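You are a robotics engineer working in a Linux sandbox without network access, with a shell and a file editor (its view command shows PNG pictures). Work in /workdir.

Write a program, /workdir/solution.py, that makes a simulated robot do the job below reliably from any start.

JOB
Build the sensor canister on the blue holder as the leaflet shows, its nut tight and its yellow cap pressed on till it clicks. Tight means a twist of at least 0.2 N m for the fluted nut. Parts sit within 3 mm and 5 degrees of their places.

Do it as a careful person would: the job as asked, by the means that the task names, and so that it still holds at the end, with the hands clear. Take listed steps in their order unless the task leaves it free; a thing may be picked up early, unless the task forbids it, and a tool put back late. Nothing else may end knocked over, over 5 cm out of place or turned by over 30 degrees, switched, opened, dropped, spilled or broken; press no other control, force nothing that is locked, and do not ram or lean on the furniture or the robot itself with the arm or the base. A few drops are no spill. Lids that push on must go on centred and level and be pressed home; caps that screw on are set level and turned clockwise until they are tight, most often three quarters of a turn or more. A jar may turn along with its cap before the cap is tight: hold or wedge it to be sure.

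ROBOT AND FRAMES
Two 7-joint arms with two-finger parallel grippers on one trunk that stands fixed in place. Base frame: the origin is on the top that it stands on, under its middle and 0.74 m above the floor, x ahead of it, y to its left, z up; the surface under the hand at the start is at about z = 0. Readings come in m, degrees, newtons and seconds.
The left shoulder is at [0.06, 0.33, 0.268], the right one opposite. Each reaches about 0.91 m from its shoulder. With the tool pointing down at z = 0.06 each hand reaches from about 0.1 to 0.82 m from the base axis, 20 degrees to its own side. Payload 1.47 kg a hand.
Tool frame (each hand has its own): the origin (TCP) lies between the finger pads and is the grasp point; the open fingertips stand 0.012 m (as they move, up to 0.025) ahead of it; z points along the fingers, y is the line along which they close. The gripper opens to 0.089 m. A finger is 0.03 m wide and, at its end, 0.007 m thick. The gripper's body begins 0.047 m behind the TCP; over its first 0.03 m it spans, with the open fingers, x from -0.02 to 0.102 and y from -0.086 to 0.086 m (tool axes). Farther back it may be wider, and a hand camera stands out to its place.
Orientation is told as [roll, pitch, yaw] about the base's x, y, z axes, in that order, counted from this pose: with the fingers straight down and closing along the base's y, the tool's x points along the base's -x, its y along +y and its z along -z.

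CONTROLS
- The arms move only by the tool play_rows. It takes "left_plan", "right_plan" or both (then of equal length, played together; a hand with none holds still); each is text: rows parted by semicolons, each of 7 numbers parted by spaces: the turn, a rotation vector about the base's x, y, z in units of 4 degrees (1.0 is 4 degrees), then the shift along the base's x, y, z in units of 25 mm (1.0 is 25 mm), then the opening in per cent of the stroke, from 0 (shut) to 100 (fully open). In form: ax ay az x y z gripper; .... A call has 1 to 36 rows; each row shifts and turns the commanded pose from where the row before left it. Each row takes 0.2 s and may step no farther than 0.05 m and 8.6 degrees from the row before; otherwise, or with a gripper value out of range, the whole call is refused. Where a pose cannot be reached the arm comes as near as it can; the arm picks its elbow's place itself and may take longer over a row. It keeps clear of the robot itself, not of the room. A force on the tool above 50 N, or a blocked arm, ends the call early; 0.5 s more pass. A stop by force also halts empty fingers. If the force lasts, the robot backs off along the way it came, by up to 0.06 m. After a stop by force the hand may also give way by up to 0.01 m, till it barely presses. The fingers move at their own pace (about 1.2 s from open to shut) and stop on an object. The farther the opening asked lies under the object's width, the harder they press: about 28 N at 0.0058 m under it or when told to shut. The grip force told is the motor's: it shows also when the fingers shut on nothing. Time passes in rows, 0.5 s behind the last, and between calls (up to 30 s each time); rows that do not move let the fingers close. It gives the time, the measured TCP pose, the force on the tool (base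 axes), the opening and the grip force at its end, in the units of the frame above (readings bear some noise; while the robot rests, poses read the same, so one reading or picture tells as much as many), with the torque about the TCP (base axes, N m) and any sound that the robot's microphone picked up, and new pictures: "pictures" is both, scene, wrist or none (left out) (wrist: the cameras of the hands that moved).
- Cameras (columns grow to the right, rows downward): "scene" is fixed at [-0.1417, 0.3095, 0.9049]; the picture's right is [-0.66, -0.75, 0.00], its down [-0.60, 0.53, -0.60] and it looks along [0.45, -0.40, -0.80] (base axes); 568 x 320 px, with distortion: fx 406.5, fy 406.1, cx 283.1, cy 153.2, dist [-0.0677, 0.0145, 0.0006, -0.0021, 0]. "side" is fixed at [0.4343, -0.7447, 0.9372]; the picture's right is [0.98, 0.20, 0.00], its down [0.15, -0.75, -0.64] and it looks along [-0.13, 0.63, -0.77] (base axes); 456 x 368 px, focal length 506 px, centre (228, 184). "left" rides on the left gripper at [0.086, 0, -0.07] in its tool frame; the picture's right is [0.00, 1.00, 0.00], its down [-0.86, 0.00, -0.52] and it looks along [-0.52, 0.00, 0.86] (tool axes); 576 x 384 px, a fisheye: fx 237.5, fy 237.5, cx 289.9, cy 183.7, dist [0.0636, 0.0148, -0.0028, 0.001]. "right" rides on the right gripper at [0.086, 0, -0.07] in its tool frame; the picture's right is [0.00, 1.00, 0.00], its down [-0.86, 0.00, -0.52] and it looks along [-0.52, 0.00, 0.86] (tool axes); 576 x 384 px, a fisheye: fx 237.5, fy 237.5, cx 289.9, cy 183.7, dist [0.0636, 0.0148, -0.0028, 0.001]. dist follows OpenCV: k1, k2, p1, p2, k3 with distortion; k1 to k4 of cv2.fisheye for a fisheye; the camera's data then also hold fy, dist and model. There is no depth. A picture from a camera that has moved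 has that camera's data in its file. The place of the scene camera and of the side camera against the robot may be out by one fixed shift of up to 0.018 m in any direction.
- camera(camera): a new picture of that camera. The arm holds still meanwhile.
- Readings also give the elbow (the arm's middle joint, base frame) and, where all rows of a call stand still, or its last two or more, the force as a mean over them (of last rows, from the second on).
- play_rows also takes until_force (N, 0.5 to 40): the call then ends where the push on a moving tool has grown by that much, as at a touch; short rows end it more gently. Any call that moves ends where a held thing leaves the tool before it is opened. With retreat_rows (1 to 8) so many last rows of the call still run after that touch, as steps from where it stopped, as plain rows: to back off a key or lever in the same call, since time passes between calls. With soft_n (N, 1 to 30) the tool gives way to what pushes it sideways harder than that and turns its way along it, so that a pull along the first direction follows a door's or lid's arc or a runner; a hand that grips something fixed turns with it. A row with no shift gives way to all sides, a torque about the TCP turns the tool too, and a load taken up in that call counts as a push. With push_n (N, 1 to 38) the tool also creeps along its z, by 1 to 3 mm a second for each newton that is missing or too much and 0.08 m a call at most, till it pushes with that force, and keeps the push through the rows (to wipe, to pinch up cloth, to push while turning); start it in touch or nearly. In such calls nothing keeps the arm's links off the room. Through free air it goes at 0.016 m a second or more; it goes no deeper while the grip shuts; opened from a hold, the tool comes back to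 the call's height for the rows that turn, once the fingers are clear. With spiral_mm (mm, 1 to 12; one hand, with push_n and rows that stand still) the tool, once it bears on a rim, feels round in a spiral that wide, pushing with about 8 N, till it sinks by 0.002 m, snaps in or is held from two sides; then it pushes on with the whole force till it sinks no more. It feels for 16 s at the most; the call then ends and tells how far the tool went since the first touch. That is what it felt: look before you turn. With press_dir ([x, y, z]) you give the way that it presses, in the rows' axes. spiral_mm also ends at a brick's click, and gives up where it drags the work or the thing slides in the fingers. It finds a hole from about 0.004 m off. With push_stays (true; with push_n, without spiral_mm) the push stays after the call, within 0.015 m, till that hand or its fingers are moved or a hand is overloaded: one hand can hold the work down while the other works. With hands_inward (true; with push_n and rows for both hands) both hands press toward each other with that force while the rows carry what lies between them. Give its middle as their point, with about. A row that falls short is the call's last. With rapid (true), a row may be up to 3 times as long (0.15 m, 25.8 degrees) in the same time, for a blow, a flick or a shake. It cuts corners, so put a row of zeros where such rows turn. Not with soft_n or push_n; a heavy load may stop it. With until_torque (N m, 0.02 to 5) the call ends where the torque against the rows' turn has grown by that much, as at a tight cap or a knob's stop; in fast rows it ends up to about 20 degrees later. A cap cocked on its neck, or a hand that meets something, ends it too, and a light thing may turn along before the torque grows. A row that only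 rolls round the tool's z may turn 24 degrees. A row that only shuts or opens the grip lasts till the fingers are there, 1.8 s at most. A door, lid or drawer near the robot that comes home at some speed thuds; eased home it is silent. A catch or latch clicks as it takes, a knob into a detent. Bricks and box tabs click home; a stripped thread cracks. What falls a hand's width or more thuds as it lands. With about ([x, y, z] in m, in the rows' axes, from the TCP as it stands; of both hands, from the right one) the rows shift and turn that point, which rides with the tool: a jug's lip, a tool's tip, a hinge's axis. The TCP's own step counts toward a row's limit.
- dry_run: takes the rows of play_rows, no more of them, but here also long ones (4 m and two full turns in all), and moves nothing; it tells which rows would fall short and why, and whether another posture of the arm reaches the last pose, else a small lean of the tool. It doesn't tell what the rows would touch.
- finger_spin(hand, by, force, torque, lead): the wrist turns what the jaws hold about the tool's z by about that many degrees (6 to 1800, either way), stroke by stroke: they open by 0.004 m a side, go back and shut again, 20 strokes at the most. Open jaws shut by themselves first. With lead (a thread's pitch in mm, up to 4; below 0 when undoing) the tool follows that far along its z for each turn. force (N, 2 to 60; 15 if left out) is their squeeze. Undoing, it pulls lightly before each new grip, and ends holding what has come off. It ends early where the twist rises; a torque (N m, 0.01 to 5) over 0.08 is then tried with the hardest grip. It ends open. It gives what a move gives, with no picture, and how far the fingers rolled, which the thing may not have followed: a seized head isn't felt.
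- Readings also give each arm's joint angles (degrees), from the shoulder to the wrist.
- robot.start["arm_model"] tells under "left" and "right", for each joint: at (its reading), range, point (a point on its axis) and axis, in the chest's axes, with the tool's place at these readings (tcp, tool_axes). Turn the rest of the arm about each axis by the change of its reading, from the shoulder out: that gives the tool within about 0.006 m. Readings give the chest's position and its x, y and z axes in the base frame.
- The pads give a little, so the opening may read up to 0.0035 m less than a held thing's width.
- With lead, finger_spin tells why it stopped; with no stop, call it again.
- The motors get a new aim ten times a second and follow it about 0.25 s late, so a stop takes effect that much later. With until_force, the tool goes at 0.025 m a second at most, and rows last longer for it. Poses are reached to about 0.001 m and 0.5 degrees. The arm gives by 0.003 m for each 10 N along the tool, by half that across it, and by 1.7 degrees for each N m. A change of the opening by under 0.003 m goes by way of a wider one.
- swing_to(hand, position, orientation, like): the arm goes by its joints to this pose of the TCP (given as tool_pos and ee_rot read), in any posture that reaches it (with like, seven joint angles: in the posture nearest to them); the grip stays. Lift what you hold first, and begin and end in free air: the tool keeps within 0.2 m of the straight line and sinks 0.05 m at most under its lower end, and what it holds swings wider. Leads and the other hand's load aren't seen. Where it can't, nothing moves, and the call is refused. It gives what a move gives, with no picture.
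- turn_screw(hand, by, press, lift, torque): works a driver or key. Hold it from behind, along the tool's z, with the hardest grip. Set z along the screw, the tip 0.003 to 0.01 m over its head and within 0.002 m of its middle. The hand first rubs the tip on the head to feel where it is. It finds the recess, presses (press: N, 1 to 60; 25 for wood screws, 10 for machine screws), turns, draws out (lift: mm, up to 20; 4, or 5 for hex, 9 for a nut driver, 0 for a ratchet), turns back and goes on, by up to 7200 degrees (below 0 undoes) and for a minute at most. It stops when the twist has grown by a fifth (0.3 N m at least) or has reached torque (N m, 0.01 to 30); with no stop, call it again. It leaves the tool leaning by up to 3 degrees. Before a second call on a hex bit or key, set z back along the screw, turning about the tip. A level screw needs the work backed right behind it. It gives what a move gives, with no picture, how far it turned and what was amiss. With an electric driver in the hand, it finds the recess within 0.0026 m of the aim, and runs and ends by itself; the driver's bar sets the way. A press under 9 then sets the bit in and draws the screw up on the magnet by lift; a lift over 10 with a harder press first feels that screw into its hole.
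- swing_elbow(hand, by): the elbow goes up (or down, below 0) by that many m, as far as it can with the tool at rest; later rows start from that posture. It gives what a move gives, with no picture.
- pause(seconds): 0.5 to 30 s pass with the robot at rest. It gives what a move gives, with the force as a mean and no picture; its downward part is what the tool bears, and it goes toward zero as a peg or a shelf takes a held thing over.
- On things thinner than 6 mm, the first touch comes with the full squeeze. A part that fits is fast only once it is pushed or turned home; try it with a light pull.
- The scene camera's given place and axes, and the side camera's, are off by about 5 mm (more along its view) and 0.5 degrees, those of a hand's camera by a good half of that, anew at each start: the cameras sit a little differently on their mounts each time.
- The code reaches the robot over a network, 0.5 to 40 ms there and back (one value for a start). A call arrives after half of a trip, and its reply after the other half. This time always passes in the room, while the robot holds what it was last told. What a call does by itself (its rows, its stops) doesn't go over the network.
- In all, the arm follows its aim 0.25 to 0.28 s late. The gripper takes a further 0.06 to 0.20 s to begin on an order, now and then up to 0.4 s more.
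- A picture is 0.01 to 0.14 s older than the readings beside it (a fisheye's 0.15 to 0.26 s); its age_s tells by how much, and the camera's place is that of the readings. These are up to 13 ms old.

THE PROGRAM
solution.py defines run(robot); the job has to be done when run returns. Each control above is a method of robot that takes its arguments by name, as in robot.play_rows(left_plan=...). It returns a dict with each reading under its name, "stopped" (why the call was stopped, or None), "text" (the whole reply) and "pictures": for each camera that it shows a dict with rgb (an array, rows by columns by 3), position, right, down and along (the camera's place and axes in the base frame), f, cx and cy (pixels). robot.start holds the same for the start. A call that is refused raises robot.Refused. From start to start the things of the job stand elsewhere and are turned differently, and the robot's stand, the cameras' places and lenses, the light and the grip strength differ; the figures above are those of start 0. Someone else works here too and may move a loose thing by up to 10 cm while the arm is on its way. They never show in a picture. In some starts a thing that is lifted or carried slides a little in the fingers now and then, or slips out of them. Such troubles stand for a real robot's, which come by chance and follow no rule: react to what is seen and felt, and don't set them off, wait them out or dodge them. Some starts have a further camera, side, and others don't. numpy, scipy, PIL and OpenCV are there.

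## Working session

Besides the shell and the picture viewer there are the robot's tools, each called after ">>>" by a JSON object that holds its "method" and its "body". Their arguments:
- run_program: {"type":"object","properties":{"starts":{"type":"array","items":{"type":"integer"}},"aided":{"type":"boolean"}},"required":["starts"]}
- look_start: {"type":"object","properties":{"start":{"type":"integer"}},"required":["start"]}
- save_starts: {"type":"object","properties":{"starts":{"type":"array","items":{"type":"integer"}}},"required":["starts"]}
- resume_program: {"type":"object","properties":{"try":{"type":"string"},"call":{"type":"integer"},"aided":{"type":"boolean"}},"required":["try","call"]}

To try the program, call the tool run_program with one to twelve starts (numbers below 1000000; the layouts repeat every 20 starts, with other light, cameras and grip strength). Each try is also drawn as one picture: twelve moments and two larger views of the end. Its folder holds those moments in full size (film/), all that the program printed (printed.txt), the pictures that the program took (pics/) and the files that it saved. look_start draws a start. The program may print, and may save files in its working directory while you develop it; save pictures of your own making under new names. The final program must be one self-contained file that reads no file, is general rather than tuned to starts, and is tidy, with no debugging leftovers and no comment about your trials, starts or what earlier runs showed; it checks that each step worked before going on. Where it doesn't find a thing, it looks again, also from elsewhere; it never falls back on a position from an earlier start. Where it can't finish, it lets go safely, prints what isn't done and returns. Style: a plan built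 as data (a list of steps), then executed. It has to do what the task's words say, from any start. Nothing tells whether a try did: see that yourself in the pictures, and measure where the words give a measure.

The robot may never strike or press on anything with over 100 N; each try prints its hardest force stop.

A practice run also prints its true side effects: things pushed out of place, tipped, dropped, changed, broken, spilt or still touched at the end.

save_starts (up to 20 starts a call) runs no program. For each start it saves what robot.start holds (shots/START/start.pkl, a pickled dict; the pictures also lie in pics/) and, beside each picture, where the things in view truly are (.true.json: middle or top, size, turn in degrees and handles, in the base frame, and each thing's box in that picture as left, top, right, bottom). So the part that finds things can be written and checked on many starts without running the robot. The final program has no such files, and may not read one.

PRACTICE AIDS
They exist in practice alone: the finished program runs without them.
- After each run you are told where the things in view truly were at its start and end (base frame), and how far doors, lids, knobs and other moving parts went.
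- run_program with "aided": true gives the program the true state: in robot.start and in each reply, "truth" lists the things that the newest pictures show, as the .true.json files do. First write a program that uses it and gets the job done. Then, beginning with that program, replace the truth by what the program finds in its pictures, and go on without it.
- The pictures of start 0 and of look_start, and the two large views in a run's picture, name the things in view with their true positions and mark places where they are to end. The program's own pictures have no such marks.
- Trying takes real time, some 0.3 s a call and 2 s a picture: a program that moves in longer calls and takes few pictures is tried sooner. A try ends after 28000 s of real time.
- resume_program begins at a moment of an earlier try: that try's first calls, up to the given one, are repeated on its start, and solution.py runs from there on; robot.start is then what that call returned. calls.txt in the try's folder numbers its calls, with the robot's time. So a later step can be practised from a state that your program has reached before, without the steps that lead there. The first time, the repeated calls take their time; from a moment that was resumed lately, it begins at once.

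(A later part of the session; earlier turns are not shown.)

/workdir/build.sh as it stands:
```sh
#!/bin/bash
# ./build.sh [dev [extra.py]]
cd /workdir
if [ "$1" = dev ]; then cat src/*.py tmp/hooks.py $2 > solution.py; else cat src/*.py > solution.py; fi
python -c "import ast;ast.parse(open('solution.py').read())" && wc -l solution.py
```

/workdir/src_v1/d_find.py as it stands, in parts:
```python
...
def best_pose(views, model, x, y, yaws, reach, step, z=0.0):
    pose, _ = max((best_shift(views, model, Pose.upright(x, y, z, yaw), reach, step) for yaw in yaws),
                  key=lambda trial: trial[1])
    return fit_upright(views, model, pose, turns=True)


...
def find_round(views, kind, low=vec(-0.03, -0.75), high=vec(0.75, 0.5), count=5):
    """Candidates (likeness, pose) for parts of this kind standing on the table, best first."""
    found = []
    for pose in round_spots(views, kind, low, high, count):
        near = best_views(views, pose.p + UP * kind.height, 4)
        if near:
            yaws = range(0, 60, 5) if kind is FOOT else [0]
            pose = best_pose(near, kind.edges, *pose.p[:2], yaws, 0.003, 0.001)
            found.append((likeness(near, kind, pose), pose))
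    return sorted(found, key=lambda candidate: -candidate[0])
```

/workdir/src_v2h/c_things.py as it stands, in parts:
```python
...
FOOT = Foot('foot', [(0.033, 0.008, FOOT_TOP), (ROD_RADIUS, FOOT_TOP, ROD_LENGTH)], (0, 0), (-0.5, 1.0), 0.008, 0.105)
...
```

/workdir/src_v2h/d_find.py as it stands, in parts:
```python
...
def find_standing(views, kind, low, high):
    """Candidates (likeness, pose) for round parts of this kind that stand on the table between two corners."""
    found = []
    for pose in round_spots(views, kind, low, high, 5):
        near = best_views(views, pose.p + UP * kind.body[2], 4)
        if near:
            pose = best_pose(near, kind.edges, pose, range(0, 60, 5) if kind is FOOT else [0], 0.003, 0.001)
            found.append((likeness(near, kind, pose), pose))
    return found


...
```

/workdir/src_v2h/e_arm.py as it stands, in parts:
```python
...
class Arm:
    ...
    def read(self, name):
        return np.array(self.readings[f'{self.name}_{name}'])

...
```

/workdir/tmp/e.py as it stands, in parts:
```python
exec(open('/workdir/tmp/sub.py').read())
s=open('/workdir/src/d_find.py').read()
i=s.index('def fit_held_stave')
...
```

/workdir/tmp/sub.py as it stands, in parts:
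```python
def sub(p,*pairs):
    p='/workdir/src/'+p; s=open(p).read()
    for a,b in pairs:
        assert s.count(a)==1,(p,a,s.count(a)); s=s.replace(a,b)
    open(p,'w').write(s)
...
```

```bash
cd /workdir && cat src/g_scene.py && cat src/i_job.py
```

```text
# ---------------------------------------------------------------- what is known of the table

ROUND_KINDS = [FOOT, LID, DISC, BATTERY, BOARD, CAP, SPACER, NUT]
CLUTTER_LEVELS = vec(0.006, 0.012, 0.02, 0.03, 0.045, 0.06, 0.08, 0.1, 0.125, 0.15, 0.2, 0.25)


class Part:
    """A part and its last known pose. While it is held, grip is its pose in the tool's frame;
    once it is not where it should be, lost_at tells where to look for it."""

    def __init__(self, kind, pose, racked=False):
        self.kind, self.pose, self.racked = kind, pose, racked
        self.grip, self.lost_at, self.tried = None, None, []

    @property
    def middle(self):
        return self.pose.world(self.kind.middle)

    @property
    def on_its_head(self):
        return self.kind is not STAVE and self.pose.lean > 130

    def blocks(self):
        return [] if self.grip else [self.pose.world(points) for points in self.kind.blocks()]


class Scene:
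    """The fixtures, the loose parts and the parts built in so far."""

    def __init__(self, shoulders):
        self.shoulders = shoulders
        self.forget()

    def forget(self):
        self.holder = self.rack = self.leaflet = None
        self.loose, self.built = [], []
        self.fixtures = self.clutter = np.zeros(MAP_SHAPE, np.float32)

    def set_fixtures(self, holder, rack, views):
        """Notes the holder, the rack with its staves, and the leaflet that the views show behind them."""
        self.holder, self.rack, self.leaflet = holder, rack, self.leaflet or find_leaflet(views, holder)
        self.loose = [part for part in self.loose if not part.racked]
        self.loose += [Part(STAVE, slot, racked=True) for slot in rack_slots(rack)]
        self.fixtures = height_map(self.fixture_blocks())

    def fixture_blocks(self):
        blocks = [self.holder.world(points) for points in HOLDER_BLOCKS]
        blocks += [self.rack.world(points) for points in RACK_BLOCKS]
        blocks += [drum(0.065, 0, 0.34) + (*shoulder[:2], 0) for shoulder in self.shoulders]
        blocks += [drum(0.08, 0, 0.06), drum(0.06, 0, 0.13), drum(0.025, 0, 1.0) - (0.015, 0, 0)]
        if self.leaflet:
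            half, (depth, _, height) = LEAFLET_WIDTH / 2 + 0.004, LEAFLET_SLOPE
            blocks += [self.leaflet.world(block((s * depth - 0.003, -half, 0), (depth, half, s * height + 0.004)))
                       for s in np.linspace(0, 1, 60)]
            wall = self.holder.local(self.leaflet.p)[0] + depth
            blocks.append(self.holder.world(block((wall, -2, 0), (2, 2, 2))))
        return blocks

    def map_clutter(self, views):
        """Maps whatever else the views show on the table."""
        known = np.maximum(self.fixtures, height_map([b for part in self.loose + self.built for b in part.blocks()]))
        unknown = ndimage.distance_transform_edt(known[::2, ::2] == 0) * 2 * MAP_STEP > 0.02
        cells = np.argwhere(unknown)
        points = np.c_[MAP_LOW + cells * 2 * MAP_STEP, np.zeros(len(cells))]
        watched = sum(view.shows(points).astype(int) for view in views) >= 2
        heights = np.zeros(unknown.shape, np.float32)
        heights[tuple(cells[watched].T)] = clutter_heights(views, points[watched], CLUTTER_LEVELS)
        self.clutter = cv2.resize(cv2.morphologyEx(heights, cv2.MORPH_OPEN, None), MAP_SHAPE[::-1],
                                  interpolation=cv2.INTER_NEAREST)

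    def space(self, without=(), clutter=True):
        parts = height_map([b for part in self.loose + self.built if part not in without for b in part.blocks()])
        return Space(np.maximum(np.maximum(self.fixtures, parts), self.clutter * clutter))

    def screened(self, view, part=None):
        """The view without the tall things that may hide a part on the table."""
        tall = [other for other in self.loose + self.built if other.kind.height > 0.05 and other.lost_at is None]
        blocks = [points for other in tall if other is not part for points in other.blocks()]
        if self.leaflet:
            lower_edge = grid([0.0], np.linspace(-0.5, 0.5, 5) * LEAFLET_WIDTH, [0.0])[0]
            corners = lower_edge + np.outer(np.linspace(0, 1, 4), LEAFLET_SLOPE)
            blocks += [self.leaflet.world(corners[i:i + 2, j:j + 2]) for i in range(4) for j in range(3)]
        return view.without(blocks)

    def supports(self, low, high):
        """A grid of places between two corners, on the table or on top of a fixture."""
        places = grid(np.arange(low[0], high[0], 0.003), np.arange(low[1], high[1], 0.003), [0.0])[:, :, 0]
        return places + UP * heights_under(self.fixtures, places)[..., None]

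    def is_free_for(self, part):
        """Whether the part would be neither inside a fixture nor where another part is."""
        taken = any(flat_distance(part.middle, other.middle) < 0.018 for other in self.loose + self.built
                    if other.lost_at is None and (other.kind is STAVE or part.kind is not STAVE))
        return not taken and part.middle[2] > heights_under(self.fixtures, part.middle) - 0.003

    def note_parts(self, candidates, kinds):
        """Takes the likeliest candidates (likeness, part) for loose parts of these kinds. Returns those parts."""
        wanted, noted = list(kinds), []
        for score, part in sorted(candidates, key=lambda candidate: -candidate[0]):
            if score > 0.3 and part.kind in wanted and self.is_free_for(part):
                wanted.remove(part.kind)
                noted.append(part)
                self.loose.append(part)
        return noted

    def strays(self, views, kind, low, high):
        """Parts of this kind that the views show between two corners and that are not known, likeliest first."""
        if not views:
            return []
        views = [self.screened(view) for view in views]
        found = find_staves(views, low, high) if kind is STAVE else find_resting(views, kind, self.supports(low, high))
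        parts = [Part(kind, pose) for score, pose in sorted(found, key=lambda candidate: -candidate[0]) if score > 0.25]
        return list(filter(self.is_free_for, parts))


# ---------------------------------------------------------------- the job

SURVEY = [(1, 0.47, -0.46, 20), (1, 0.30, -0.58, 15), (0, 0.33, -0.03, 20), (0, 0.28, 0.18, 10),
          (1, 0.47, -0.22, 25), (1, 0.25, -0.10, 10)]
TABLE = vec(-0.03, -0.75), vec(0.75, 0.5)
FOOT_SEAT, STAVE_SEAT, STAVE_CIRCLE = 0.006, 0.018, 0.0254
SLOT_TOP, STAVE_TOP, ROD_TOP = FOOT_SEAT + FOOT_TOP, STAVE_SEAT + STAVE.height, FOOT_SEAT + ROD_LENGTH
LOWEST_ON_ROD = 0.100
THREAD_START, NUT_SEAT, CAP_SEAT = 0.141, 0.134, 0.155
NUT_TWIST, NUT_PITCH_MM = 0.32, 1.2
FAST, SLOW = 0.005, 0.0012
ATTEMPTS = 8


def camera_over(arm, point, tilt, swivel=0):
    """The tool's pose that puts the camera at the point, on the side of the arm's base unless swivelled."""
    rotation = attitude(bearing(point - arm.chain.shoulder) + 180 + swivel, tilt)
    return Pose(point - rotation @ CAMERA_MOUNT.p, rotation)


class Job:
    def __init__(self, robot):
        self.robot, self.sounds, self.rounds, readings = robot, [], 0, dict(robot.start)
        self.arms = [Arm(robot, readings, self.sounds, name) for name in ('left', 'right')]
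        self.scene = Scene([arm.chain.shoulder for arm in self.arms])
        self.pilot = Pilot(self.arms, self.scene)

    # ------------------------------------------------------------ looking

    def look_round(self):
        """Pictures of the whole table, from other places each time."""
        shift = about_z(100 * self.rounds) @ vec(0.05 * bool(self.rounds), 0, 0)
        self.rounds += 1
        views = []
        for index, x, y, tilt in SURVEY:
            arm = self.arms[index]
            tool = camera_over(arm, vec(x, y, 0.43) + shift, tilt)
            if self.scene.rack:
                with suppress(Trouble):
                    self.pilot.approach(arm, tool, STROKE)
            else:
                arm.swing(tool, arm.chain.solve(tool))
            views.append(arm.look())
        return views

    def looks_at(self, place, azimuths=None, height=0.24):
        """Pictures of a place from several sides, by default from new ones, taken as they are asked for."""
        self.rounds += 1
        for azimuth in azimuths or vec(60, 180, 300) + 40 * self.rounds:
            arm, tool = self.pilot.viewpoint(place, azimuth, height) or (None, None)
            if arm:
                with suppress(Trouble):
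                    self.pilot.reach(arm, tool, STROKE)
                    yield arm.look()

    def inspect(self, part):
        """The part as it shows from close by, if it is indeed there."""
        part.lost_at, axis = part.middle, bearing(part.pose.R[:, 2])
        self.scene.loose.append(part)
        views = list(self.looks_at(part.middle, [axis, axis + 90, axis + 180], max(0.135, 1.5 * part.kind.height)))
        self.scene.loose.remove(part)
        return next(iter(self.scene.strays(views, part.kind, *square(part.middle, 0.015 + part.kind.height / 2))), None)

    def search(self, kind):
        """Looks for a part about the place where it was lost, or else all over the table."""
        lost = next((part for part in self.scene.loose if part.kind is kind), None)
        if lost:
            views, region = list(self.looks_at(lost.lost_at)), square(lost.lost_at, 0.28)
            self.scene.loose.remove(lost)
        else:
            views, region = self.look_round(), TABLE
        for stray in self.scene.strays(views, kind, *region)[:2]:
            part = self.inspect(stray)
            if part:
                part.tried = lost.tried if lost else []
                return self.scene.loose.append(part)

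    def loose_parts(self, kind):
        """The loose parts of this kind whose poses are known, after a search if there are none."""
        for searches in range(4):
            known = [part for part in self.scene.loose if part.kind is kind and part.lost_at is None]
            if known:
                return known
            if searches < 3:
                self.search(kind)
        raise Trouble(f'the {kind.name} is not to be found')

    def sight(self, part, view, reach):
        """Corrects a loose part's pose from the view, unless the part is hidden there."""
        kind, view = part.kind, self.scene.screened(view, part)
        if part.racked or view.shows(part.pose.world(kind.face())).mean() < 0.6:
            return
        has_yaw = kind in (FOOT, STAVE) or part.pose.lean > 50
        pose = best_pose([view], kind.edges, part.pose, range(-25, 26, 5) if has_yaw else [0], reach, 0.001)
        if presence(view, kind, pose) < 0.45:
            part.lost_at = part.middle
            raise Trouble(f'the {kind.name} is no longer where it was')
        part.pose = pose

    def confirm(self, arm, part):
        """Draws the hand up and looks whether the part is at its pose, if need be from other sides too."""
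        def seen_in(view):
            if any(presence(view, DISC, twin.pose) > presence(view, DISC, part.pose) for twin in twins):
                return None
            pose = best_pose([view], part.kind.edges, part.pose, [0], 0.001, 0.0005)
            return pose if presence(view, part.kind, pose) > 0.45 else None

        twins = [other for other in self.scene.built if other.kind is part.kind is DISC]
        arm.move(raised(arm.aim, TRAVEL_HEIGHTS[0]))
        pose = seen_in(arm.look()) or next(filter(None, map(seen_in, self.looks_at(part.pose.p))), None)
        if not pose:
            raise Trouble(f'the {part.kind.name} is not seen in its place')
        return pose

    # ------------------------------------------------------------ handling

    def take(self, part, grasp):
        """Brings the open hand onto the part, looking at it on the way, and shuts it."""
        arm, part.pose, hand = grasp.arm, grasp.part_pose, grasp.part_pose.inverse() @ grasp.tool
        hover = np.vstack(part.blocks())[:, 2].max() + 0.02 - grasp.tool.world(hand_skin(0, 0.01))[:, 2].min()
        part.tried.append(grasp)
        self.pilot.approach(arm, grasp.tool, grasp.opening)
        self.sight(part, arm.look(), 0.007)
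        arm.move((part.pose @ hand).shifted(UP * hover))
        if part.kind is not FOOT:
            self.sight(part, arm.look(), 0.002)
        tool = part.pose @ hand
        if arm.feel((tool.shifted(UP * (hover - 0.008)), 0.003), (tool.shifted(UP * 0.003), FAST), (tool, SLOW)):
            if arm.tool.p[2] > tool.p[2] + 0.003:
                part.lost_at = None if len(part.tried) % 2 else part.middle
                raise Trouble(f'the fingers met something beside the {part.kind.name}')
            arm.move(arm.aim.shifted(UP * 0.0015))
        if not arm.shut_on(part):
            part.lost_at = part.middle
            raise Trouble(f'the fingers missed the {part.kind.name}')
        arm.hold(part, part.pose)
        return arm

    def hand_over(self, giver, hands):
        """Passes the held part to the other arm, whose tool takes it at one of these poses. Returns that arm."""
        part, taker = giver.load, self.pilot.other(giver)
        pose, hand = self.pilot.meeting(giver, hands)
        self.pilot.reach(giver, giver.placing(pose).backed(STAND_OFF))
        self.pilot.reach(taker, (pose @ hand).backed(STAND_OFF), max(part.kind.width + 0.012, 0.03))
        giver.move(giver.placing(pose))
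        pose = giver.load_pose
        taker.move((pose @ hand).backed(0.03))
        passed = not taker.feel((pose @ hand, 0.002)) and taker.shut_on(part)
        if passed:
            giver.release()
            taker.hold(part, pose)
        for arm in (giver, taker):
            arm.move(arm.aim.backed(STAND_OFF))
        if not passed:
            raise Trouble(f'the {taker.name} hand cannot take over the {part.kind.name}')
        return taker

    def shove_out(self, part):
        """Shoves a part out of a place that is too tight for the fingers."""
        part.lost_at = part.middle
        arm, first, last = self.pilot.shove(part)
        shift = last.p - first.p
        self.pilot.reach(arm, first.shifted(UP * 0.025), 0.0)
        if arm.feel((first.shifted(-UP * 0.002), 0.002), force=4):
            arm.bear_down(arm.way_to(arm.aim.shifted(shift), 0.006))
        else:
            arm.feel((arm.aim.shifted(shift), FAST))
        part.lost_at = part.middle + shift
        arm.move(raised(arm.aim.shifted(-0.004 * unit(shift)), TRAVEL_HEIGHTS[0]))

    def fetch(self, kind):
        """Picks up a part of this kind and turns it over if it stands on its head. Returns the arm that holds it."""
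        part = self.loose_parts(kind)[0]
        grasp = self.pilot.grasp(part)
        if not grasp:
            self.shove_out(part)
            raise Trouble(f'the {kind.name} lay where no hand could pinch it')
        arm = self.take(part, grasp)
        return self.hand_over(arm, crosswise_hands(part)) if part.on_its_head else arm

    def fetch_stave(self, seats):
        """Picks up a stave, a fallen one by way of the other hand. Returns the arm that holds it and a seat for it."""
        staves = self.loose_parts(STAVE)
        if staves[0].pose.lean < 12:
            stave, grasp, seat = self.pilot.grasp_stave(staves, seats)
            return self.take(stave, grasp), seat
        arm = self.fetch(STAVE)
        arm = self.hand_over(arm, self.pilot.hands_for(self.pilot.other(arm), seats))
        return arm, self.pilot.best_seat(arm, seats, self.scene.space(self.scene.built, clutter=False))

    @staticmethod
    def lower(arm, floor, openings=()):
        """Lowers the held part till it touches, slowly at these heights. Returns how far above the floor it ends."""
        legs = []
        start = lowest = (arm.aim @ arm.load.grip).p[2]
        for level in (*openings, floor):
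            for height, step in ((level + 0.005, FAST), (level - 0.003, SLOW)):
                if height < lowest:
                    legs.append((arm.aim.shifted(UP * (height - start)), step))
                    lowest = height
        arm.feel(*legs)
        return arm.load_pose.p[2] - floor

    def insert(self, arm, floor, openings, slack=0.005):
        """Lowers the held part through openings at these heights to the floor, feeling round on their rims."""
        for chances in range(len(openings), -1, -1):
            if self.lower(arm, floor, openings) < slack:
                return
            if chances:
                arm.feel_round()
        raise Trouble(f'the {arm.load.kind.name} does not go into its place')

    def put_down(self, arm):
        """Puts the held part on the bare table."""
        part, spot = arm.load, self.pilot.free_spot(arm)
        self.pilot.reach(arm, arm.placing(spot, 0.015))
        self.lower(arm, spot.p[2])
        arm.release(0.014)
        part.pose, part.racked = spot, False
        arm.move(raised(arm.aim, TRAVEL_HEIGHTS[0]))

    @contextmanager
    def building_in(self, arm, seat, room=0.010):
        """After the enclosed moves, lets the held part go and counts it as built in once it is seen at its seat."""
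        part = arm.load
        try:
            yield
            arm.release(room)
            part.lost_at = seat.p
        except Slip:
            if flat_distance(arm.tool.p, seat.p) > 0.04:
                raise
        part.pose = seat
        seen_at = self.confirm(arm, part)
        part.pose, part.lost_at = seen_at if part.kind is FOOT else seat, None
        self.scene.loose.remove(part)
        self.scene.built.append(part)

    def on_rod(self, height, yaw=0):
        return Pose.upright(*self.scene.built[0].pose.p[:2], height, yaw)

    def hand_over_rod(self, arm, tip_height, opening, swivel=0):
        """Brings the upright hand a little above the pose with its fingertips at this height. Returns that pose."""
        place = self.on_rod(tip_height + tip_reach(opening)).p
        tool = Pose(place, attitude(bearing(place - arm.chain.shoulder) + 180 + swivel))
        self.pilot.approach(arm, tool, opening)
        arm.move(tool.shifted(UP * 0.025))
        return tool

    # ------------------------------------------------------------ steps

    def survey(self):
        scene = self.scene
        scene.forget()
        views = self.look_round()
        for arm in self.arms:
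            sight_fingers([view for view in views if view.lens is arm.lens])
        holder = find_holder(views)
        rack = holder and find_rack(views, holder)
        if not rack:
            raise Trouble('the holder or the rack is not to be seen')
        scene.set_fixtures(*calibrate(views, [(holder_edges, holder), (rack_edges, rack)]), views)
        open_views = [scene.screened(view) for view in views]
        parts = scene.note_parts([(score, Part(kind, pose)) for kind in ROUND_KINDS
                                  for score, pose in find_standing(open_views, kind, *TABLE)], ROUND_KINDS + [DISC])
        scene.map_clutter(views)
        for arm, swivel in product(self.arms[::-1], (75, -75)):
            with suppress(Trouble):
                self.pilot.approach(arm, camera_over(arm, scene.holder.p + UP * 0.3, 0, swivel))
                views.append(arm.look())
        marks = [part for part in parts if part.kind is not FOOT]
        holder, rack, *poses = calibrate(views, [(holder_edges, scene.holder), (rack_edges, scene.rack)]
                                         + [(part.kind.edges, part.pose) for part in marks])
        scene.set_fixtures(holder, rack, views)
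        for part, pose in zip(marks, poses):
            part.pose = pose

    def set_foot(self):
        foot = self.loose_parts(FOOT)[0]
        if foot.pose.lean > 12:
            self.put_down(self.fetch(FOOT))
            foot.lost_at = foot.middle
        arm, scene = self.fetch(FOOT), self.scene
        seats = [scene.holder @ Pose.upright(0, 0, FOOT_SEAT, yaw) for yaw in range(0, 360, 60)]
        seat = self.pilot.best_seat(arm, seats, scene.space())
        with self.building_in(arm, seat, 0.018):
            self.pilot.reach(arm, arm.placing(seat, 0.026))
            view = arm.look()
            hanging = best_pose([view], FOOT.edges, arm.load_pose, range(-30, 30, 5), 0.005, 0.001)
            arm.load.grip = view.tool.inverse() @ hanging
            arm.move(arm.placing(seat, 0.02))
            self.insert(arm, FOOT_SEAT, [HOLDER_TOP])

    def thread_on(self, kind, height, *further_openings):
        arm, floor = self.fetch(kind), max(height, LOWEST_ON_ROD)
        self.sounds.clear()
        space = self.scene.space(self.scene.built, clutter=False)
        yaw = self.pilot.best_seat(arm, [self.on_rod(floor, yaw) for yaw in YAWS], space).yaw
        with self.building_in(arm, self.on_rod(height, yaw)):
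            self.pilot.reach(arm, arm.placing(self.on_rod(ROD_TOP, yaw), 0.028))
            self.insert(arm, floor, [ROD_TOP, *further_openings])

    def set_stave(self):
        foot = self.scene.built[0].pose
        slots = [foot @ Pose.upright(0, 0, STAVE_SEAT - FOOT_SEAT, yaw) @ Pose.upright(STAVE_CIRCLE, 0)
                 for yaw in range(0, 360, 60)]
        free = [slot for slot in slots if all(flat_distance(slot.p, part.pose.p) > 0.01 for part in self.scene.built)]
        arm, seat = self.fetch_stave(free)
        stave, outside = arm.load, seat @ Pose.upright(0.004, 0)
        with self.building_in(arm, seat, 0.005):
            self.pilot.approach(arm, arm.placing(outside, STAVE.height + 0.01))
            view = arm.look()
            stave.grip = view.tool.inverse() @ fit_held_stave(view, arm.load_pose)
            arm.move(arm.placing(outside, STAVE.height + 0.01))
            arm.feel((arm.placing(outside, 0.04), FAST), (arm.placing(seat, 0.028), 0.003))
            self.insert(arm, STAVE_SEAT, [SLOT_TOP], 0.007)

    def tighten_nut(self):
        arm, nut = self.pilot.active, self.scene.built[-1]
        tool = self.hand_over_rod(arm, NUT_SEAT + 0.0085, NUT.width + 0.008, 160)
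        if arm.feel((tool, FAST)):
            raise Trouble('the fingers met something beside the nut')
        stroke = [tool.turned(-UP * angle, tool.p) for angle in np.linspace(0, 320, 15)]
        for _ in range(8):
            arm.set_fingers(0)
            snug = not arm.play(stroke[1:], until_torque=0.1)
            arm.set_fingers(NUT.width + 0.008)
            if snug:
                break
            arm.play(stroke[-2::-1])
        arm.move(Pose(tool.p, arm.aim.R))
        arm.play(arm.way_to(stroke[7], 0.01))
        twist = arm.spin(NUT_TWIST, NUT_PITCH_MM)
        arm.set_fingers(NUT.width + 0.012)
        if twist < 0.7 * NUT_TWIST:
            raise Trouble('the nut is not tight')
        nut.pose = self.on_rod(NUT_SEAT)
        self.confirm(arm, nut)

    def press_cap(self):
        arm, cap = self.pilot.active, self.scene.built[-1]
        for force in (14, 22, 30):
            if not self.heard_click():
                tool = self.hand_over_rod(arm, CAP_SEAT + CAP.height, 0.0)
                arm.feel((tool.shifted(UP * 0.008), FAST), (tool.shifted(-UP * 0.014), SLOW), force=force)
        if not self.heard_click():
            raise Trouble('the cap has not clicked')
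        self.confirm(arm, cap)

    def heard_click(self):
        return any('snap' in sound or 'click' in sound for sound in self.sounds)

    def free_hands(self, height=TRAVEL_HEIGHTS[0]):
        """Puts down whatever is held and draws both hands up."""
        for arm in self.arms:
            if arm.load:
                self.put_down(arm)
            if arm.aim.p[2] < height - 0.005:
                arm.move(raised(arm.aim, height))

    # ------------------------------------------------------------ running

    def carry_out(self, step):
        """Tries a step, each time with empty hands. Returns whether it worked."""
        for _ in range(ATTEMPTS):
            try:
                self.free_hands()
                step.action(self, *step.arguments)
                return True
            except (Trouble, self.robot.Refused) as trouble:
                print(f'{step.title}: {trouble}')
        return False

    def let_go(self):
        """Frees the hands; what finds no place on the table is lowered till it rests where it is."""
        with suppress(Trouble, self.robot.Refused):
            self.free_hands()
        for arm in self.arms:
            with suppress(Trouble, self.robot.Refused):
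                if arm.load:
                    self.lower(arm, 0)
                    arm.release()
                arm.move(raised(arm.aim, TRAVEL_HEIGHTS[2]))


Step = namedtuple('Step', 'title action arguments', defaults=[()])

PLAN = [
    Step('find the holder, the rack and the parts', Job.survey),
    Step('set the foot into the holder', Job.set_foot),
    Step('thread on the first ballast disc', Job.thread_on, (DISC, 0.034)),
    Step('thread on the second ballast disc', Job.thread_on, (DISC, 0.046)),
    Step('thread on the spacer', Job.thread_on, (SPACER, 0.058)),
    Step('thread on the battery', Job.thread_on, (BATTERY, 0.068)),
    Step('thread on the logger board', Job.thread_on, (BOARD, 0.082)),
    *(Step(f'set stave {number}, pads outward', Job.set_stave) for number in range(1, 7)),
    Step('put the lid on', Job.thread_on, (LID, 0.111, STAVE_TOP)),
    Step('put the nut on', Job.thread_on, (NUT, THREAD_START)),
    Step('tighten the nut', Job.tighten_nut),
    Step('put the cap on', Job.thread_on, (CAP, CAP_SEAT + 0.001)),
    Step('press the cap till it clicks', Job.press_cap),
    Step('stand clear', Job.free_hands, (TRAVEL_HEIGHTS[2],)),
]


def run(robot):
    job = Job(robot)
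    for index, step in enumerate(PLAN):
        if not job.carry_out(step):
            job.let_go()
            print('Not done: ' + '; '.join(rest.title for rest in PLAN[index:]))
            return
    print('The canister is built.')
```

```bash
cd /workdir && cat tmp/t8.py && cat src/b_view.py
```

```text
# survey regression: python tmp/t8.py [prep]
exec(open('/workdir/tmp/dev.py').read())
from multiprocessing import Pool
def truth_of(n):
    T={}
    for f in glob.glob(f'/workdir/shots/{n%20}/**/*.true.json',recursive=True):
        J=json.load(open(f))
        for t in (J if isinstance(J,list) else J['things']):
            c=t.get('middle') or t.get('centre')
            if t['name'] in KINDS: T[(t['name'],round(c[0],2),round(c[1],2))]=(KINDS[t['name']].name,np.array(c))
    return list(T.values())
def survey_views(run):
    fs=sorted(glob.glob(f'/workdir/runs/{run}/v*.pkl'))[:6]
    if not fs: return pic_views(run,pic_ids(run)[:6])
    L={}; V=[]
    for f in fs:
        d=pickle.load(open(f,'rb')); L.setdefault(d['hand'],Lens(d['lens'])); V.append(lv(run,int(f[-7:-4]),L[d['hand']]))
    return V
CACHE='/workdir/tmp/survey_cache'; os.makedirs(CACHE,exist_ok=True)
def prepared(run):
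    V=survey_views(run); f=f'{CACHE}/{run}.pkl'; lenses=list(dict.fromkeys(v.lens for v in V))
    if not os.path.exists(f):
        sc=replay_survey(V); pickle.dump(([l.error for l in lenses],tuple(sc.holder),tuple(sc.rack),sc.leaflet and tuple(sc.leaflet)),open(f,'wb'))
    E,h,r,l=pickle.load(open(f,'rb'))
    for lens,e in zip(lenses,E): lens.correct(e)
    sc=Scene(SH); sc.leaflet=l and Pose(*l); sc.set_fixtures(Pose(*h),Pose(*r),V); return sc,V
def one(run):
    sc,V=prepared(run); O=[sc.screened(v) for v in V]; T=truth_of(int(run.split('start')[1])); res={}; t0=time.process_time(); C=[]
    for kind in ROUND_KINDS:
        F=find_standing(O,kind,*TABLE); mine=[c for n,c in T if n==kind.name]; C+=[(s,Part(kind,p)) for s,p in F]
        res[kind.name]=(min([max([s for s,p in F if flat_distance(p.p,c)<0.005],default=0) for c in mine],default=np.nan), max([s for s,p in F if all(flat_distance(p.p,c)>0.02 for n,c in T) and sc.is_free_for(Part(kind,p))],default=0))
    parts=sc.note_parts(C,ROUND_KINDS+[DISC]); ok=sum(any(n==p.kind.name and flat_distance(p.pose.p,c)<0.005 for n,c in T) for p in parts)
    return run,res,ok,time.process_time()-t0
ALL=[r for r in sorted(os.listdir('/workdir/runs')) if r[:3]>='019' and r[:3] not in('020','021','023') and (glob.glob(f'/workdir/runs/{r}/v002.pkl') or r[:3]>='030')]
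if __name__=='__main__':
    with Pool(2) as P: R=P.map(one,ALL,1)
    print(len(R),'cpu',np.mean([r[3] for r in R]).round(1),'bad',[(r[0],r[2]) for r in R if r[2]<9])
    for k in ROUND_KINDS:
        a=np.array([r[1][k.name] for r in R]); i=np.nanargmin(a[:,0]); print('%-13s'%k.name,'true',np.sort(a[:,0])[:5].round(2),'med %.2f'%np.nanmedian(a[:,0]),R[i][0],'false',np.sort(a[:,1])[-3:].round(2),'min margin %.2f'%np.nanmin(a[:,0]-a[:,1]))


# ---------------------------------------------------------------- pictures

CAMERA_MOUNT = Pose(vec(0.086, 0, -0.07), turn([0, -31.2, 0]) @ about_z(90))


class Lens:
    """A hand camera: its fisheye model and its mount, which calibration corrects."""

    def __init__(self, picture):
        self.focal = vec(picture['f'], picture['fy'])
        self.centre = vec(picture['cx'], picture['cy'])
        self.dist = np.asarray(picture['dist'], float)
        self.correct(np.zeros(6))

    def correct(self, error):
        self.error = np.array(error)
        self.mount = CAMERA_MOUNT @ Pose(self.error[:3] * MM, turn(self.error[3:]))

    def project(self, points):
        radial = np.hypot(points[..., 0], points[..., 1]) + 1e-9
        angle = np.minimum(np.arctan2(radial, points[..., 2]), 1.5)
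        a2, k = angle * angle, self.dist
        scale = angle * (1 + a2 * (k[0] + a2 * (k[1] + a2 * (k[2] + a2 * k[3])))) / radial
        return points[..., :2] * scale[..., None] * self.focal + self.centre


def sample(image, uv, interpolation=cv2.INTER_LINEAR):
    """Values of the image at pixel places of any shape; zero outside it."""
    flat = uv.reshape(-1, 2).astype(np.float32)
    padded = np.pad(flat, ((0, 256 - len(flat) % 256), (0, 0))).reshape(-1, 256, 2)
    values = cv2.remap(image, padded, None, interpolation)
    return values.reshape(-1, *image.shape[2:])[:len(flat)].reshape(uv.shape[:-1] + image.shape[2:])


class View:
    """One hand picture, scaled so that the table is white."""

    def __init__(self, lens, rgb, tool, gap):
        self.lens, self.tool, self.gap = lens, tool, gap
        self.image = cv2.GaussianBlur(rgb.astype(np.float32) + 12, (0, 0), 0.6)
        self.open = np.zeros(rgb.shape[:2], np.uint8)
        cv2.circle(self.open, tuple(int(c) for c in lens.centre), rgb.shape[1] // 2 - 8, 1, -1)
        self.open[:2] = self.open[-2:] = 0
        self.field = self.open.copy()
        for corners in box_corners(hand_boxes(gap))[:11]:
            self.hide(tool.world(corners), 7)
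        table = grid(np.arange(0.1, 0.55, 0.01), np.arange(-0.55, 0.35, 0.01), [0.0]).reshape(-1, 3)
        table = sample(self.image, self.project(table[self.shows(table)]))
        self.image /= np.median(table if len(table) > 100 else self.image[self.open > 0], 0)

    @property
    def camera(self):
        return self.tool @ self.lens.mount

    def project(self, points):
        return self.lens.project(self.camera.local(points))

    def unmasked(self):
        """The same view with the hand not masked."""
        twin = copy(self)
        twin.open = self.field.copy()
        return twin

    def without(self, blocks):
        """The same view with these convex blocks masked."""
        twin = copy(self)
        twin.open = self.open.copy()
        for points in blocks:
            twin.hide(points, 2)
        return twin

    def hide(self, points, margin=3):
        """Masks what the convex hull of these points covers."""
        hull = cv2.convexHull(self.project(points).reshape(-1, 2).round().astype(np.int32))
        cv2.fillConvexPoly(self.open, hull, 0)
        cv2.polylines(self.open, [hull], True, 0, 2 * margin)

    def shows(self, points):
        return sample(self.open, self.project(points), cv2.INTER_NEAREST) > 0

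    def colours(self, points):
        """Logarithms of red, green and blue."""
        return np.log(sample(self.image, self.project(points)) + 1e-3)

    def edges_in_picture(self, points, tangents):
        """Pixel places of edge points, and normals that point to the right of the edges' run."""
        uv = self.project(points)
        run = unit(self.project(points + 1e-4 * tangents) - uv)
        return uv, np.stack([-run[..., 1], run[..., 0]], -1)

    def contrast(self, uv, normals):
        """The colour step across edges, and the brightness there."""
        a, b = sample(self.image, uv + 0.75 * normals), sample(self.image, uv - 0.75 * normals)
        return np.sqrt(((a - b) ** 2).mean(-1)), (a + b).mean(-1) / 2 + 0.02


# ---------------------------------------------------------------- fitting edge models

Edges = namedtuple('Edges', 'points tangents weights')


def join(*edges):
    return Edges(*(np.concatenate(field) for field in zip(*edges)))


def line(a, b, count, weight=1.0):
    a, b = np.asarray(a, float), np.asarray(b, float)
    return Edges(np.linspace(a, b, count), np.tile(unit(b - a), (count, 1)), np.full(count, weight))


def circle(radius, z, count=36, weight=1.0):
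    a = np.arange(count) * 2 * np.pi / count
    c, s, zero = np.cos(a), np.sin(a), np.zeros(count)
    return Edges(np.c_[radius * c, radius * s, zero + z], np.c_[-s, c, zero], zero + weight)


def moved(edges, pose):
    return Edges(pose.world(edges.points), edges.tangents @ pose.R.T, edges.weights)


def edge_support(view, edges, shifts=np.zeros((1, 3)), faint=0.05):
    """For each shift of the model: the weight of edges that the picture bears out, and of those in view."""
    uv, normals = view.edges_in_picture(edges.points + shifts[:, None], edges.tangents)
    across, level = view.contrast(uv, normals)
    along, _ = view.contrast(uv, normals[..., ::-1] * (1, -1))
    weights = edges.weights * sample(view.open, uv, cv2.INTER_NEAREST)
    borne = (across ** 2 - along ** 2) / (across ** 2 + along ** 2 + (faint * level) ** 2)
    return (borne * weights).sum(1), weights.sum(1)


def match(views, model, pose, shifts=np.zeros((1, 3))):
    """Share (up to 1) of the model's edges found at the pose, for each shift of it."""
    borne, seen = sum(np.array(edge_support(v, model(pose, v.camera.p), shifts)) for v in views)
    return borne / (seen + 5)


def evidence(views, model, pose):
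    """The weight of the model's edges that are found less that of the missing ones: to tell models apart."""
    borne, seen = sum(np.array(edge_support(v, model(pose, v.camera.p))) for v in views)
    return float(borne[0] - 0.4 * seen[0])


def best_shift(views, model, pose, reach, step, heights=(0.0,)):
    steps = np.arange(-reach, reach + step / 2, step)
    shifts = grid(steps, steps, heights).reshape(-1, 3)
    scores = match(views, model, pose, shifts)
    return pose.shifted(shifts[scores.argmax()]), scores.max()


def nearest_edges(view, edges, reach):
    """The strongest colour step within reach (pixels) of each edge point: place, normal, weight."""
    uv, normals = view.edges_in_picture(edges.points, edges.tangents)
    offsets = np.arange(-reach - 0.5, reach + 0.51, 0.5)
    strength, level = view.contrast(uv[:, None] + offsets[:, None] * normals[:, None], normals[:, None])
    peak = (strength[:, 1:-1] >= strength[:, :-2]) & (strength[:, 1:-1] >= strength[:, 2:])
    rating = peak * np.sqrt(strength[:, 1:-1]) * np.exp(-0.5 * (offsets[1:-1] / reach) ** 2)
    rows, best = np.arange(len(uv)), rating.argmax(1) + 1
    before, top, after = (strength[rows, best + k] for k in (-1, 0, 1))
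    offset = offsets[best] + 0.25 * np.clip((before - after) / (before - 2 * top + after - 1e-9), -2, 2)
    weights = edges.weights * (rating.max(1) > 0) * top ** 2 / (top ** 2 + (0.06 * level[rows, best]) ** 2)
    return uv + offset[:, None] * normals, normals, weights * sample(view.open, uv, cv2.INTER_NEAREST)


def fit_edges(views, model, pose_of, spread, reaches=(2.5, 1.5)):
    """Adjusts the parameters of pose_of, from zero, until the model's edges lie on those of the pictures."""
    x = np.zeros(len(spread))
    for reach in reaches:
        pose = pose_of(x)
        shapes = [model(pose, v.camera.p) for v in views]
        found = [nearest_edges(v, e, reach) for v, e in zip(views, shapes)]
        points = [pose.local(e.points) for e in shapes]

        def misses(y):
            at = pose_of(y)
            return np.concatenate([((v.project(at.world(p)) - uv) * normals).sum(1) * weights
                                   for v, p, (uv, normals, weights) in zip(views, points, found)]
                                  + [0.3 * y / spread])

        x = least_squares(misses, x, loss='cauchy', f_scale=0.4, x_scale=spread, max_nfev=15).x
    return x


def best_pose(views, model, pose, yaws, reach, step):
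    """Shifts and turns the pose over the table to where the model fits best."""
    pose, _ = max((best_shift(views, model, pose.turned(UP * yaw, pose.p), reach, step) for yaw in yaws),
                  key=lambda trial: trial[1])

    def pose_of(x):
        return pose.turned(UP * x[2], pose.p).shifted(vec(x[0], x[1], 0) * MM)
    return pose_of(fit_edges(views, model, pose_of, vec(5, 5, 5)))


def fit_freely(views, model, pose, pivot, height_mm, lean):
    """Refines all six freedoms of the pose, whose height and lean are known to about so much."""
    def pose_of(x):
        return pose.turned(x[3:], pivot).shifted(x[:3] * MM)
    return pose_of(fit_edges(views, model, pose_of, vec(5, 5, height_mm, lean, lean, 10), (4, 2.5, 1.5)))
```

```bash
cd /workdir && cat runs/030_start117/printed.txt; cat tmp/t7.py; cat tmp/dev.py | head -70; grep -n "radius\|^FOOT\|^LID" src/c_things.py | head -30
```

```text
set the foot into the holder: the foot is no longer where it was
set the foot into the holder: the foot is no longer where it was
set the foot into the holder: the right arm was stopped on its way
set the foot into the holder: the foot is no longer where it was
set the foot into the holder: the right arm was stopped on its way
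set the foot into the holder: the right arm was stopped on its way
set the foot into the holder: the foot is no longer where it was
set the foot into the holder: the foot is no longer where it was
Not done: set the foot into the holder; thread on the first ballast disc; thread on the second ballast disc; thread on the spacer; thread on the battery; thread on the logger board; set stave 1, pads outward; set stave 2, pads outward; set stave 3, pads outward; set stave 4, pads outward; set stave 5, pads outward; set stave 6, pads outward; put the lid on; put the nut on; tighten the nut; put the cap on; press the cap till it clicks; stand clear
exec(open('/workdir/tmp/dev.py').read())
def scene_of(v):
    sc=Scene([vec(0.06,0.33,0.268),vec(0.06,-0.33,0.268)]); sc.holder,sc.rack=v.holder,v.rack; sc.leaflet=v.d['leaflet'] and Pose(*v.d['leaflet'])
    sc.built=v.built; sc.loose=[p for p in v.loose]; sc.fixtures=height_map(sc.fixture_blocks()); return sc
def cands(run,ks,kind,low,high):
    V=[lv(run,k) for k in ks]; sc=scene_of(V[-1]); sc.loose=[p for p in sc.loose if p.kind is not kind]
    views=[sc.screened(v) for v in V]; out=[]
    for s,pose in sorted(find_resting(views,kind,sc.supports(low,high)),key=lambda c:-c[0]):
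        if s<0.25 or not sc.is_free_for(Part(kind,pose)): continue
        c=pose.world(kind.middle); near=best_views(views,c,4)
        T=[t for v in V for t in v.T or [] if KINDS.get(t['name']) is kind]
        true=any(flat_distance(c,t['centre'])<(0.008 if kind is not FOOT else 0.07) for t in T)
        echo=match(near,kind.edges,pose,circle(2*kind.radius,0,72).points).max()
        out.append((round(float(s),2),round(float(match(near,kind.edges,pose)[0]),2),round(float(echo),2),round(pose.lean),'T' if true else 'f'))
    return out
if __name__=='__main__':
    r='028_start48'
    for ks,at,reach in (([81,83,85],(.357,-.05),.28),([88,92,96],(.383,.003),.02),([104,106,108],(.358,.02),.28),([134,136,138,140,142,144],None,0),([146,149,151],(.518,-.603),.02),([161,163,165],(.527,-.592),.28),([168],(.525,-.873),.02),([179],(.55,-.88),.28),([181,183,186],(.547,-.729),.02)):
        print(ks,cands(r,ks,SPACER,*(square(vec(*at,0),reach) if at else TABLE)),flush=True)
    O=pickle.load(open('tmp/drops.pkl','rb'))
    for o in O:
        if o['name'] in sys.argv[1:] and o['T'] and o['T']['centre'][2]>0:
            print(o['name'],o['run'][-7:],o['T']['tilt'],cands(o['run'],o['ks'],KN[o['name']],*square(o['at'],0.28)),flush=True)
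import sys,glob,pickle,os,time
for _f in sorted(glob.glob('/workdir/src/*.py')): exec(compile(open(_f).read(),_f,'exec'))
np.set_printoptions(precision=2,suppress=True,linewidth=200)
def tool_of(l,h): return Pose(np.array(l[h+'_tool_pos']),Rotation.from_euler('xyz',l[h+'_ee_rot'],degrees=True).as_matrix()@FINGERS_DOWN)
RUNS={int(d.split('start')[-1]):d for d in sorted(glob.glob('/workdir/runs/01[23]_start*'))}
NAMES='R1 L1 L2 R2 R3 RN0 RN1 RN2 LN0 LN1 LN2'.split()
def load_survey(n,mode='tool'):
    s=pickle.load(open(f'/workdir/shots/{n}/start.pkl','rb'))
    lens={h:Lens(s['pictures'][h]) for h in ('left','right')}
    V={}
    for k in NAMES:
        p,l=pickle.load(open(f'{RUNS[n]}/{k}.pkl','rb')); h='right' if k[0]=='R' else 'left'
        t=tool_of(l,h)
        if mode=='cam': t=Pose(p['position'],Rotation.from_matrix(np.array([p[k] for k in ('right','down','along')]).T).as_matrix())@CAMERA_MOUNT.inverse()
        V[k]=View(lens[h],p['rgb'],t,l[h+'_finger_gap']); V[k].rgb=p['rgb']
    T,H,a=pickle.load(open(f'{RUNS[n]}/truth.pkl','rb'))
    return V,lens,T,Pose.upright(H[0],H[1],0,np.degrees(a))
def show(ims,cols=None,f='/workdir/tmp/v.png'):
    ims=[i if i.dtype==np.uint8 else np.clip(i*255,0,255).astype(np.uint8) for i in ims]
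    ims=[i if i.ndim==3 else np.dstack([i]*3) for i in ims]; cols=cols or len(ims)
    H=max(i.shape[0] for i in ims); W=max(i.shape[1] for i in ims)
    ims=[cv2.copyMakeBorder(np.ascontiguousarray(i),0,H-i.shape[0],0,W-i.shape[1],0) for i in ims]
    while len(ims)%cols: ims.append(ims[0]*0)
    cv2.imwrite(f,np.vstack([np.hstack(ims[i:i+cols]) for i in range(0,len(ims),cols)])[...,::-1])
def crop(v,X,pts=None,half=40,scale=4,label='',gamma=1):
    c=v.project(np.array(X,float)).round().astype(int)
    M=np.array([[scale,0,(half-c[0])*scale],[0,scale,(half-c[1])*scale]],float)
    im=cv2.warpAffine(v.rgb,M,(int(2*half*scale),int(2*half*scale)),flags=cv2.INTER_CUBIC)
    if gamma!=1: im=(255*(im/255.)**(1/gamma)).astype(np.uint8)
    if pts is not None:
        if isinstance(pts,Edges): pts=pts.points[pts.weights>0]
        for u in (v.project(pts)-c+half)*scale: cv2.circle(im,(int(round(u[0])),int(round(u[1]))),1 if scale>5 else 0,(255,0,255),-1)
    cv2.putText(im,label,(3,12),0,0.4,(255,255,0)); return im
KINDS={'canister foot':FOOT,'ballast disc':DISC,'nylon spacer':SPACER,'ring battery':BATTERY,'logger board':BOARD,'canister lid':LID,'fluted nut':NUT,'marker cap':CAP}
def load_cal(n,f='cal0'):
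    V,lens,T,H=load_survey(n); C=pickle.load(open(f'/workdir/tmp/{f}.pkl','rb'))[n]
    for h in lens: lens[h].correct(C[h])
    return V,lens,T,H
def marks(T,H,foot=False):
    return [(holder_edges,H)]+[(KINDS[t['name']].edges,Pose.upright(*t['centre'][:2])) for t in T if t['name'] in KINDS and (foot or 'foot' not in t['name'])]
X4={'left':[3.01,-2.16,1.22,-0.39,0.24,0.06],'right':[-2.38,-1.38,5.94,0.17,0.21,0.07]}
def load_view(f,h,lens=None,err=None):
    p,l=pickle.load(open(f,'rb'))
    if lens is None: lens=Lens(p); lens.correct(X4[h] if err is None else err)
    v=View(lens,p['rgb'],tool_of(l,h),l[h+'_finger_gap']); v.rgb=p['rgb']; v.l=l; return v
FAR=NAMES[:5]
KN={k.name:k for k in ROUND_KINDS+[STAVE]}
def lv(run,k,lens=None):
    d=pickle.load(open(glob.glob(f'/workdir/runs/{run}/v{k:03d}.pkl')[0],'rb')); rgb=cv2.imdecode(d['rgb'],1)
    if lens is None: lens=Lens(d['lens']); lens.correct(d['error'])
    v=View(lens,rgb,Pose(*d['tool']),d['gap']); v.rgb=rgb; v.d=d; v.T=d['truth']
    v.built=[Part(KN[k],Pose(*p[:2])) for k,p in d['built']]; v.loose=[Part(KN[k],Pose(*p[:2])) for k,p in d['loose']]
    v.holder=d['holder'] and Pose(*d['holder']); v.rack=d['rack'] and Pose(*d['rack'])
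    v.kind,v.grip=(KN[d['load'][0]],Pose(*d['load'][1])) if d['load'] else (None,None)
    v.held=v.grip and v.tool@v.grip
    return v
def idx(run,where='',step=''):
    out=[]
    for l in open(f'/workdir/runs/{run}/log.txt'):
        if l.startswith('=='): st=l
        if l.startswith('#'):
            k=int(l.split()[0][1:]); w=l.split()[4]
            if os.path.exists(f'/workdir/runs/{run}/v{k:03d}.pkl') and w.endswith(where) and step in st and k not in out: out.append(k)
    return out
import json
def pic_views(run,names,lenses=None,gap=0.089):
    """Views from the pics/ folder of a clean run (tool pose from the camera's given pose)."""
    lenses={} if lenses is None else lenses; out=[]
    for n in names:
        f=glob.glob(f'/workdir/runs/{run}/pics/{n:03d}_*.json')[0]; h=f.split('_')[-1][:-5]; p=json.load(open(f)); rgb=cv2.imread(f[:-4]+'png')[...,::-1].copy()
14:def drum(radius, bottom, top):
15:    return np.vstack([circle(radius, z, 24).points for z in (bottom, top)])
32:def drum_edges(radius, bottom, top, eye):
34:    rim = circle(radius - BEVEL / 4, 0, 36 if radius > 0.005 else 12)
36:    side_pixels = 237 * (top - bottom) * (sight * rim.points)[:, :2].sum(1) / radius / (sight ** 2).sum(1)
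44:        opening = np.degrees(np.arccos(radius / np.hypot(*eye[:2])))
46:            foot = about_z(angle) @ vec(radius, 0, 0)
55:    for radius, bottom, top in drums:
56:        seen &= ~((radial < radius - BEVEL) & (z > bottom + BEVEL / 2) & (z < top - BEVEL / 2)).any(1)
61:    """A round part: its drums (radius, bottom, top) from below, its tint (warm, green), its range of brightness
70:    def radius(self):
90:        radius, bottom, _ = self.body
91:        drums = [(radius, 0, self.height - bottom)]
92:        return self._replace(drums=drums, width=2 * radius, pinch=self.height - self.under)
98:        return join(circle(BORE, 0, 16), circle(self.radius - 0.0025, 0, 36, float(self is LID)))
110:        radius, _, top = self.drums[-1]
111:        return circle((radius + BORE) / 2, top, 16).points
178:FOOT = Foot('foot', [(0.033, 0.008, FOOT_TOP), (ROD_RADIUS, FOOT_TOP, ROD_LENGTH)], (0, 0), (-0.5, 1.0), 0.008, 0.105)
183:LID = Round('lid', [(0.033, 0, 0.010), (0.014, 0.010, 0.023)], (0, 0), (-0.5, 1.0), 0.028, 0.0125, 0.011)
```

```bash
cd /workdir && cp -r src src_v2h 2>/dev/null; ls -d src_*; python - <<'E'
exec(open('/workdir/tmp/sub.py').read())
sub('d_find.py',("""            pose = best_pose(near, kind.edges, pose, range(0, 60, 5) if kind is FOOT else [0], 0.003, 0.001)
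""","""            yaws = range(0, 60, 5) if kind is FOOT else [0]
            pose = best_pose(near, kind.edges, pose, yaws, 0.0015 * round(kind.radius / 0.004), 0.0015)
"""))
E
./build.sh dev; time python tmp/t8.py
```

```text
src_v1
src_v2a
src_v2b
src_v2c
src_v2d
src_v2e
src_v2f
src_v2g
src_v2h
2179 solution.py
82 cpu 5.2 bad []
foot          true [0.46 0.49 0.54 0.54 0.54] med 0.66 030_start117 false [0.11 0.11 0.12] min margin 0.40
lid           true [0.58 0.58 0.6  0.6  0.61] med 0.68 030_start116 false [0.22 0.23 0.26] min margin 0.39
ballast disc  true [0.62 0.72 0.73 0.75 0.75] med 0.84 030_start116 false [0.09 0.12 0.12] min margin 0.60
battery       true [0.67 0.69 0.7  0.71 0.72] med 0.88 019_start2 false [0.02 0.02 0.03] min margin 0.67
logger board  true [0.69 0.7  0.71 0.71 0.71] med 0.78 030_start116 false [0. 0. 0.] min margin 0.69
cap           true [0.74 0.75 0.75 0.76 0.76] med 0.80 029_start67 false [0.09 0.09 0.16] min margin 0.61
spacer        true [0.63 0.72 0.73 0.79 0.81] med 0.89 028_start52 false [0.58 0.58 0.59] min margin 0.21
nut           true [0.85 0.86 0.87 0.87 0.87] med 0.92 022_start26 false [0.33 0.34 0.35] min margin 0.54
real	3m38.417s
user	7m4.940s
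sys	0m6.370s
```

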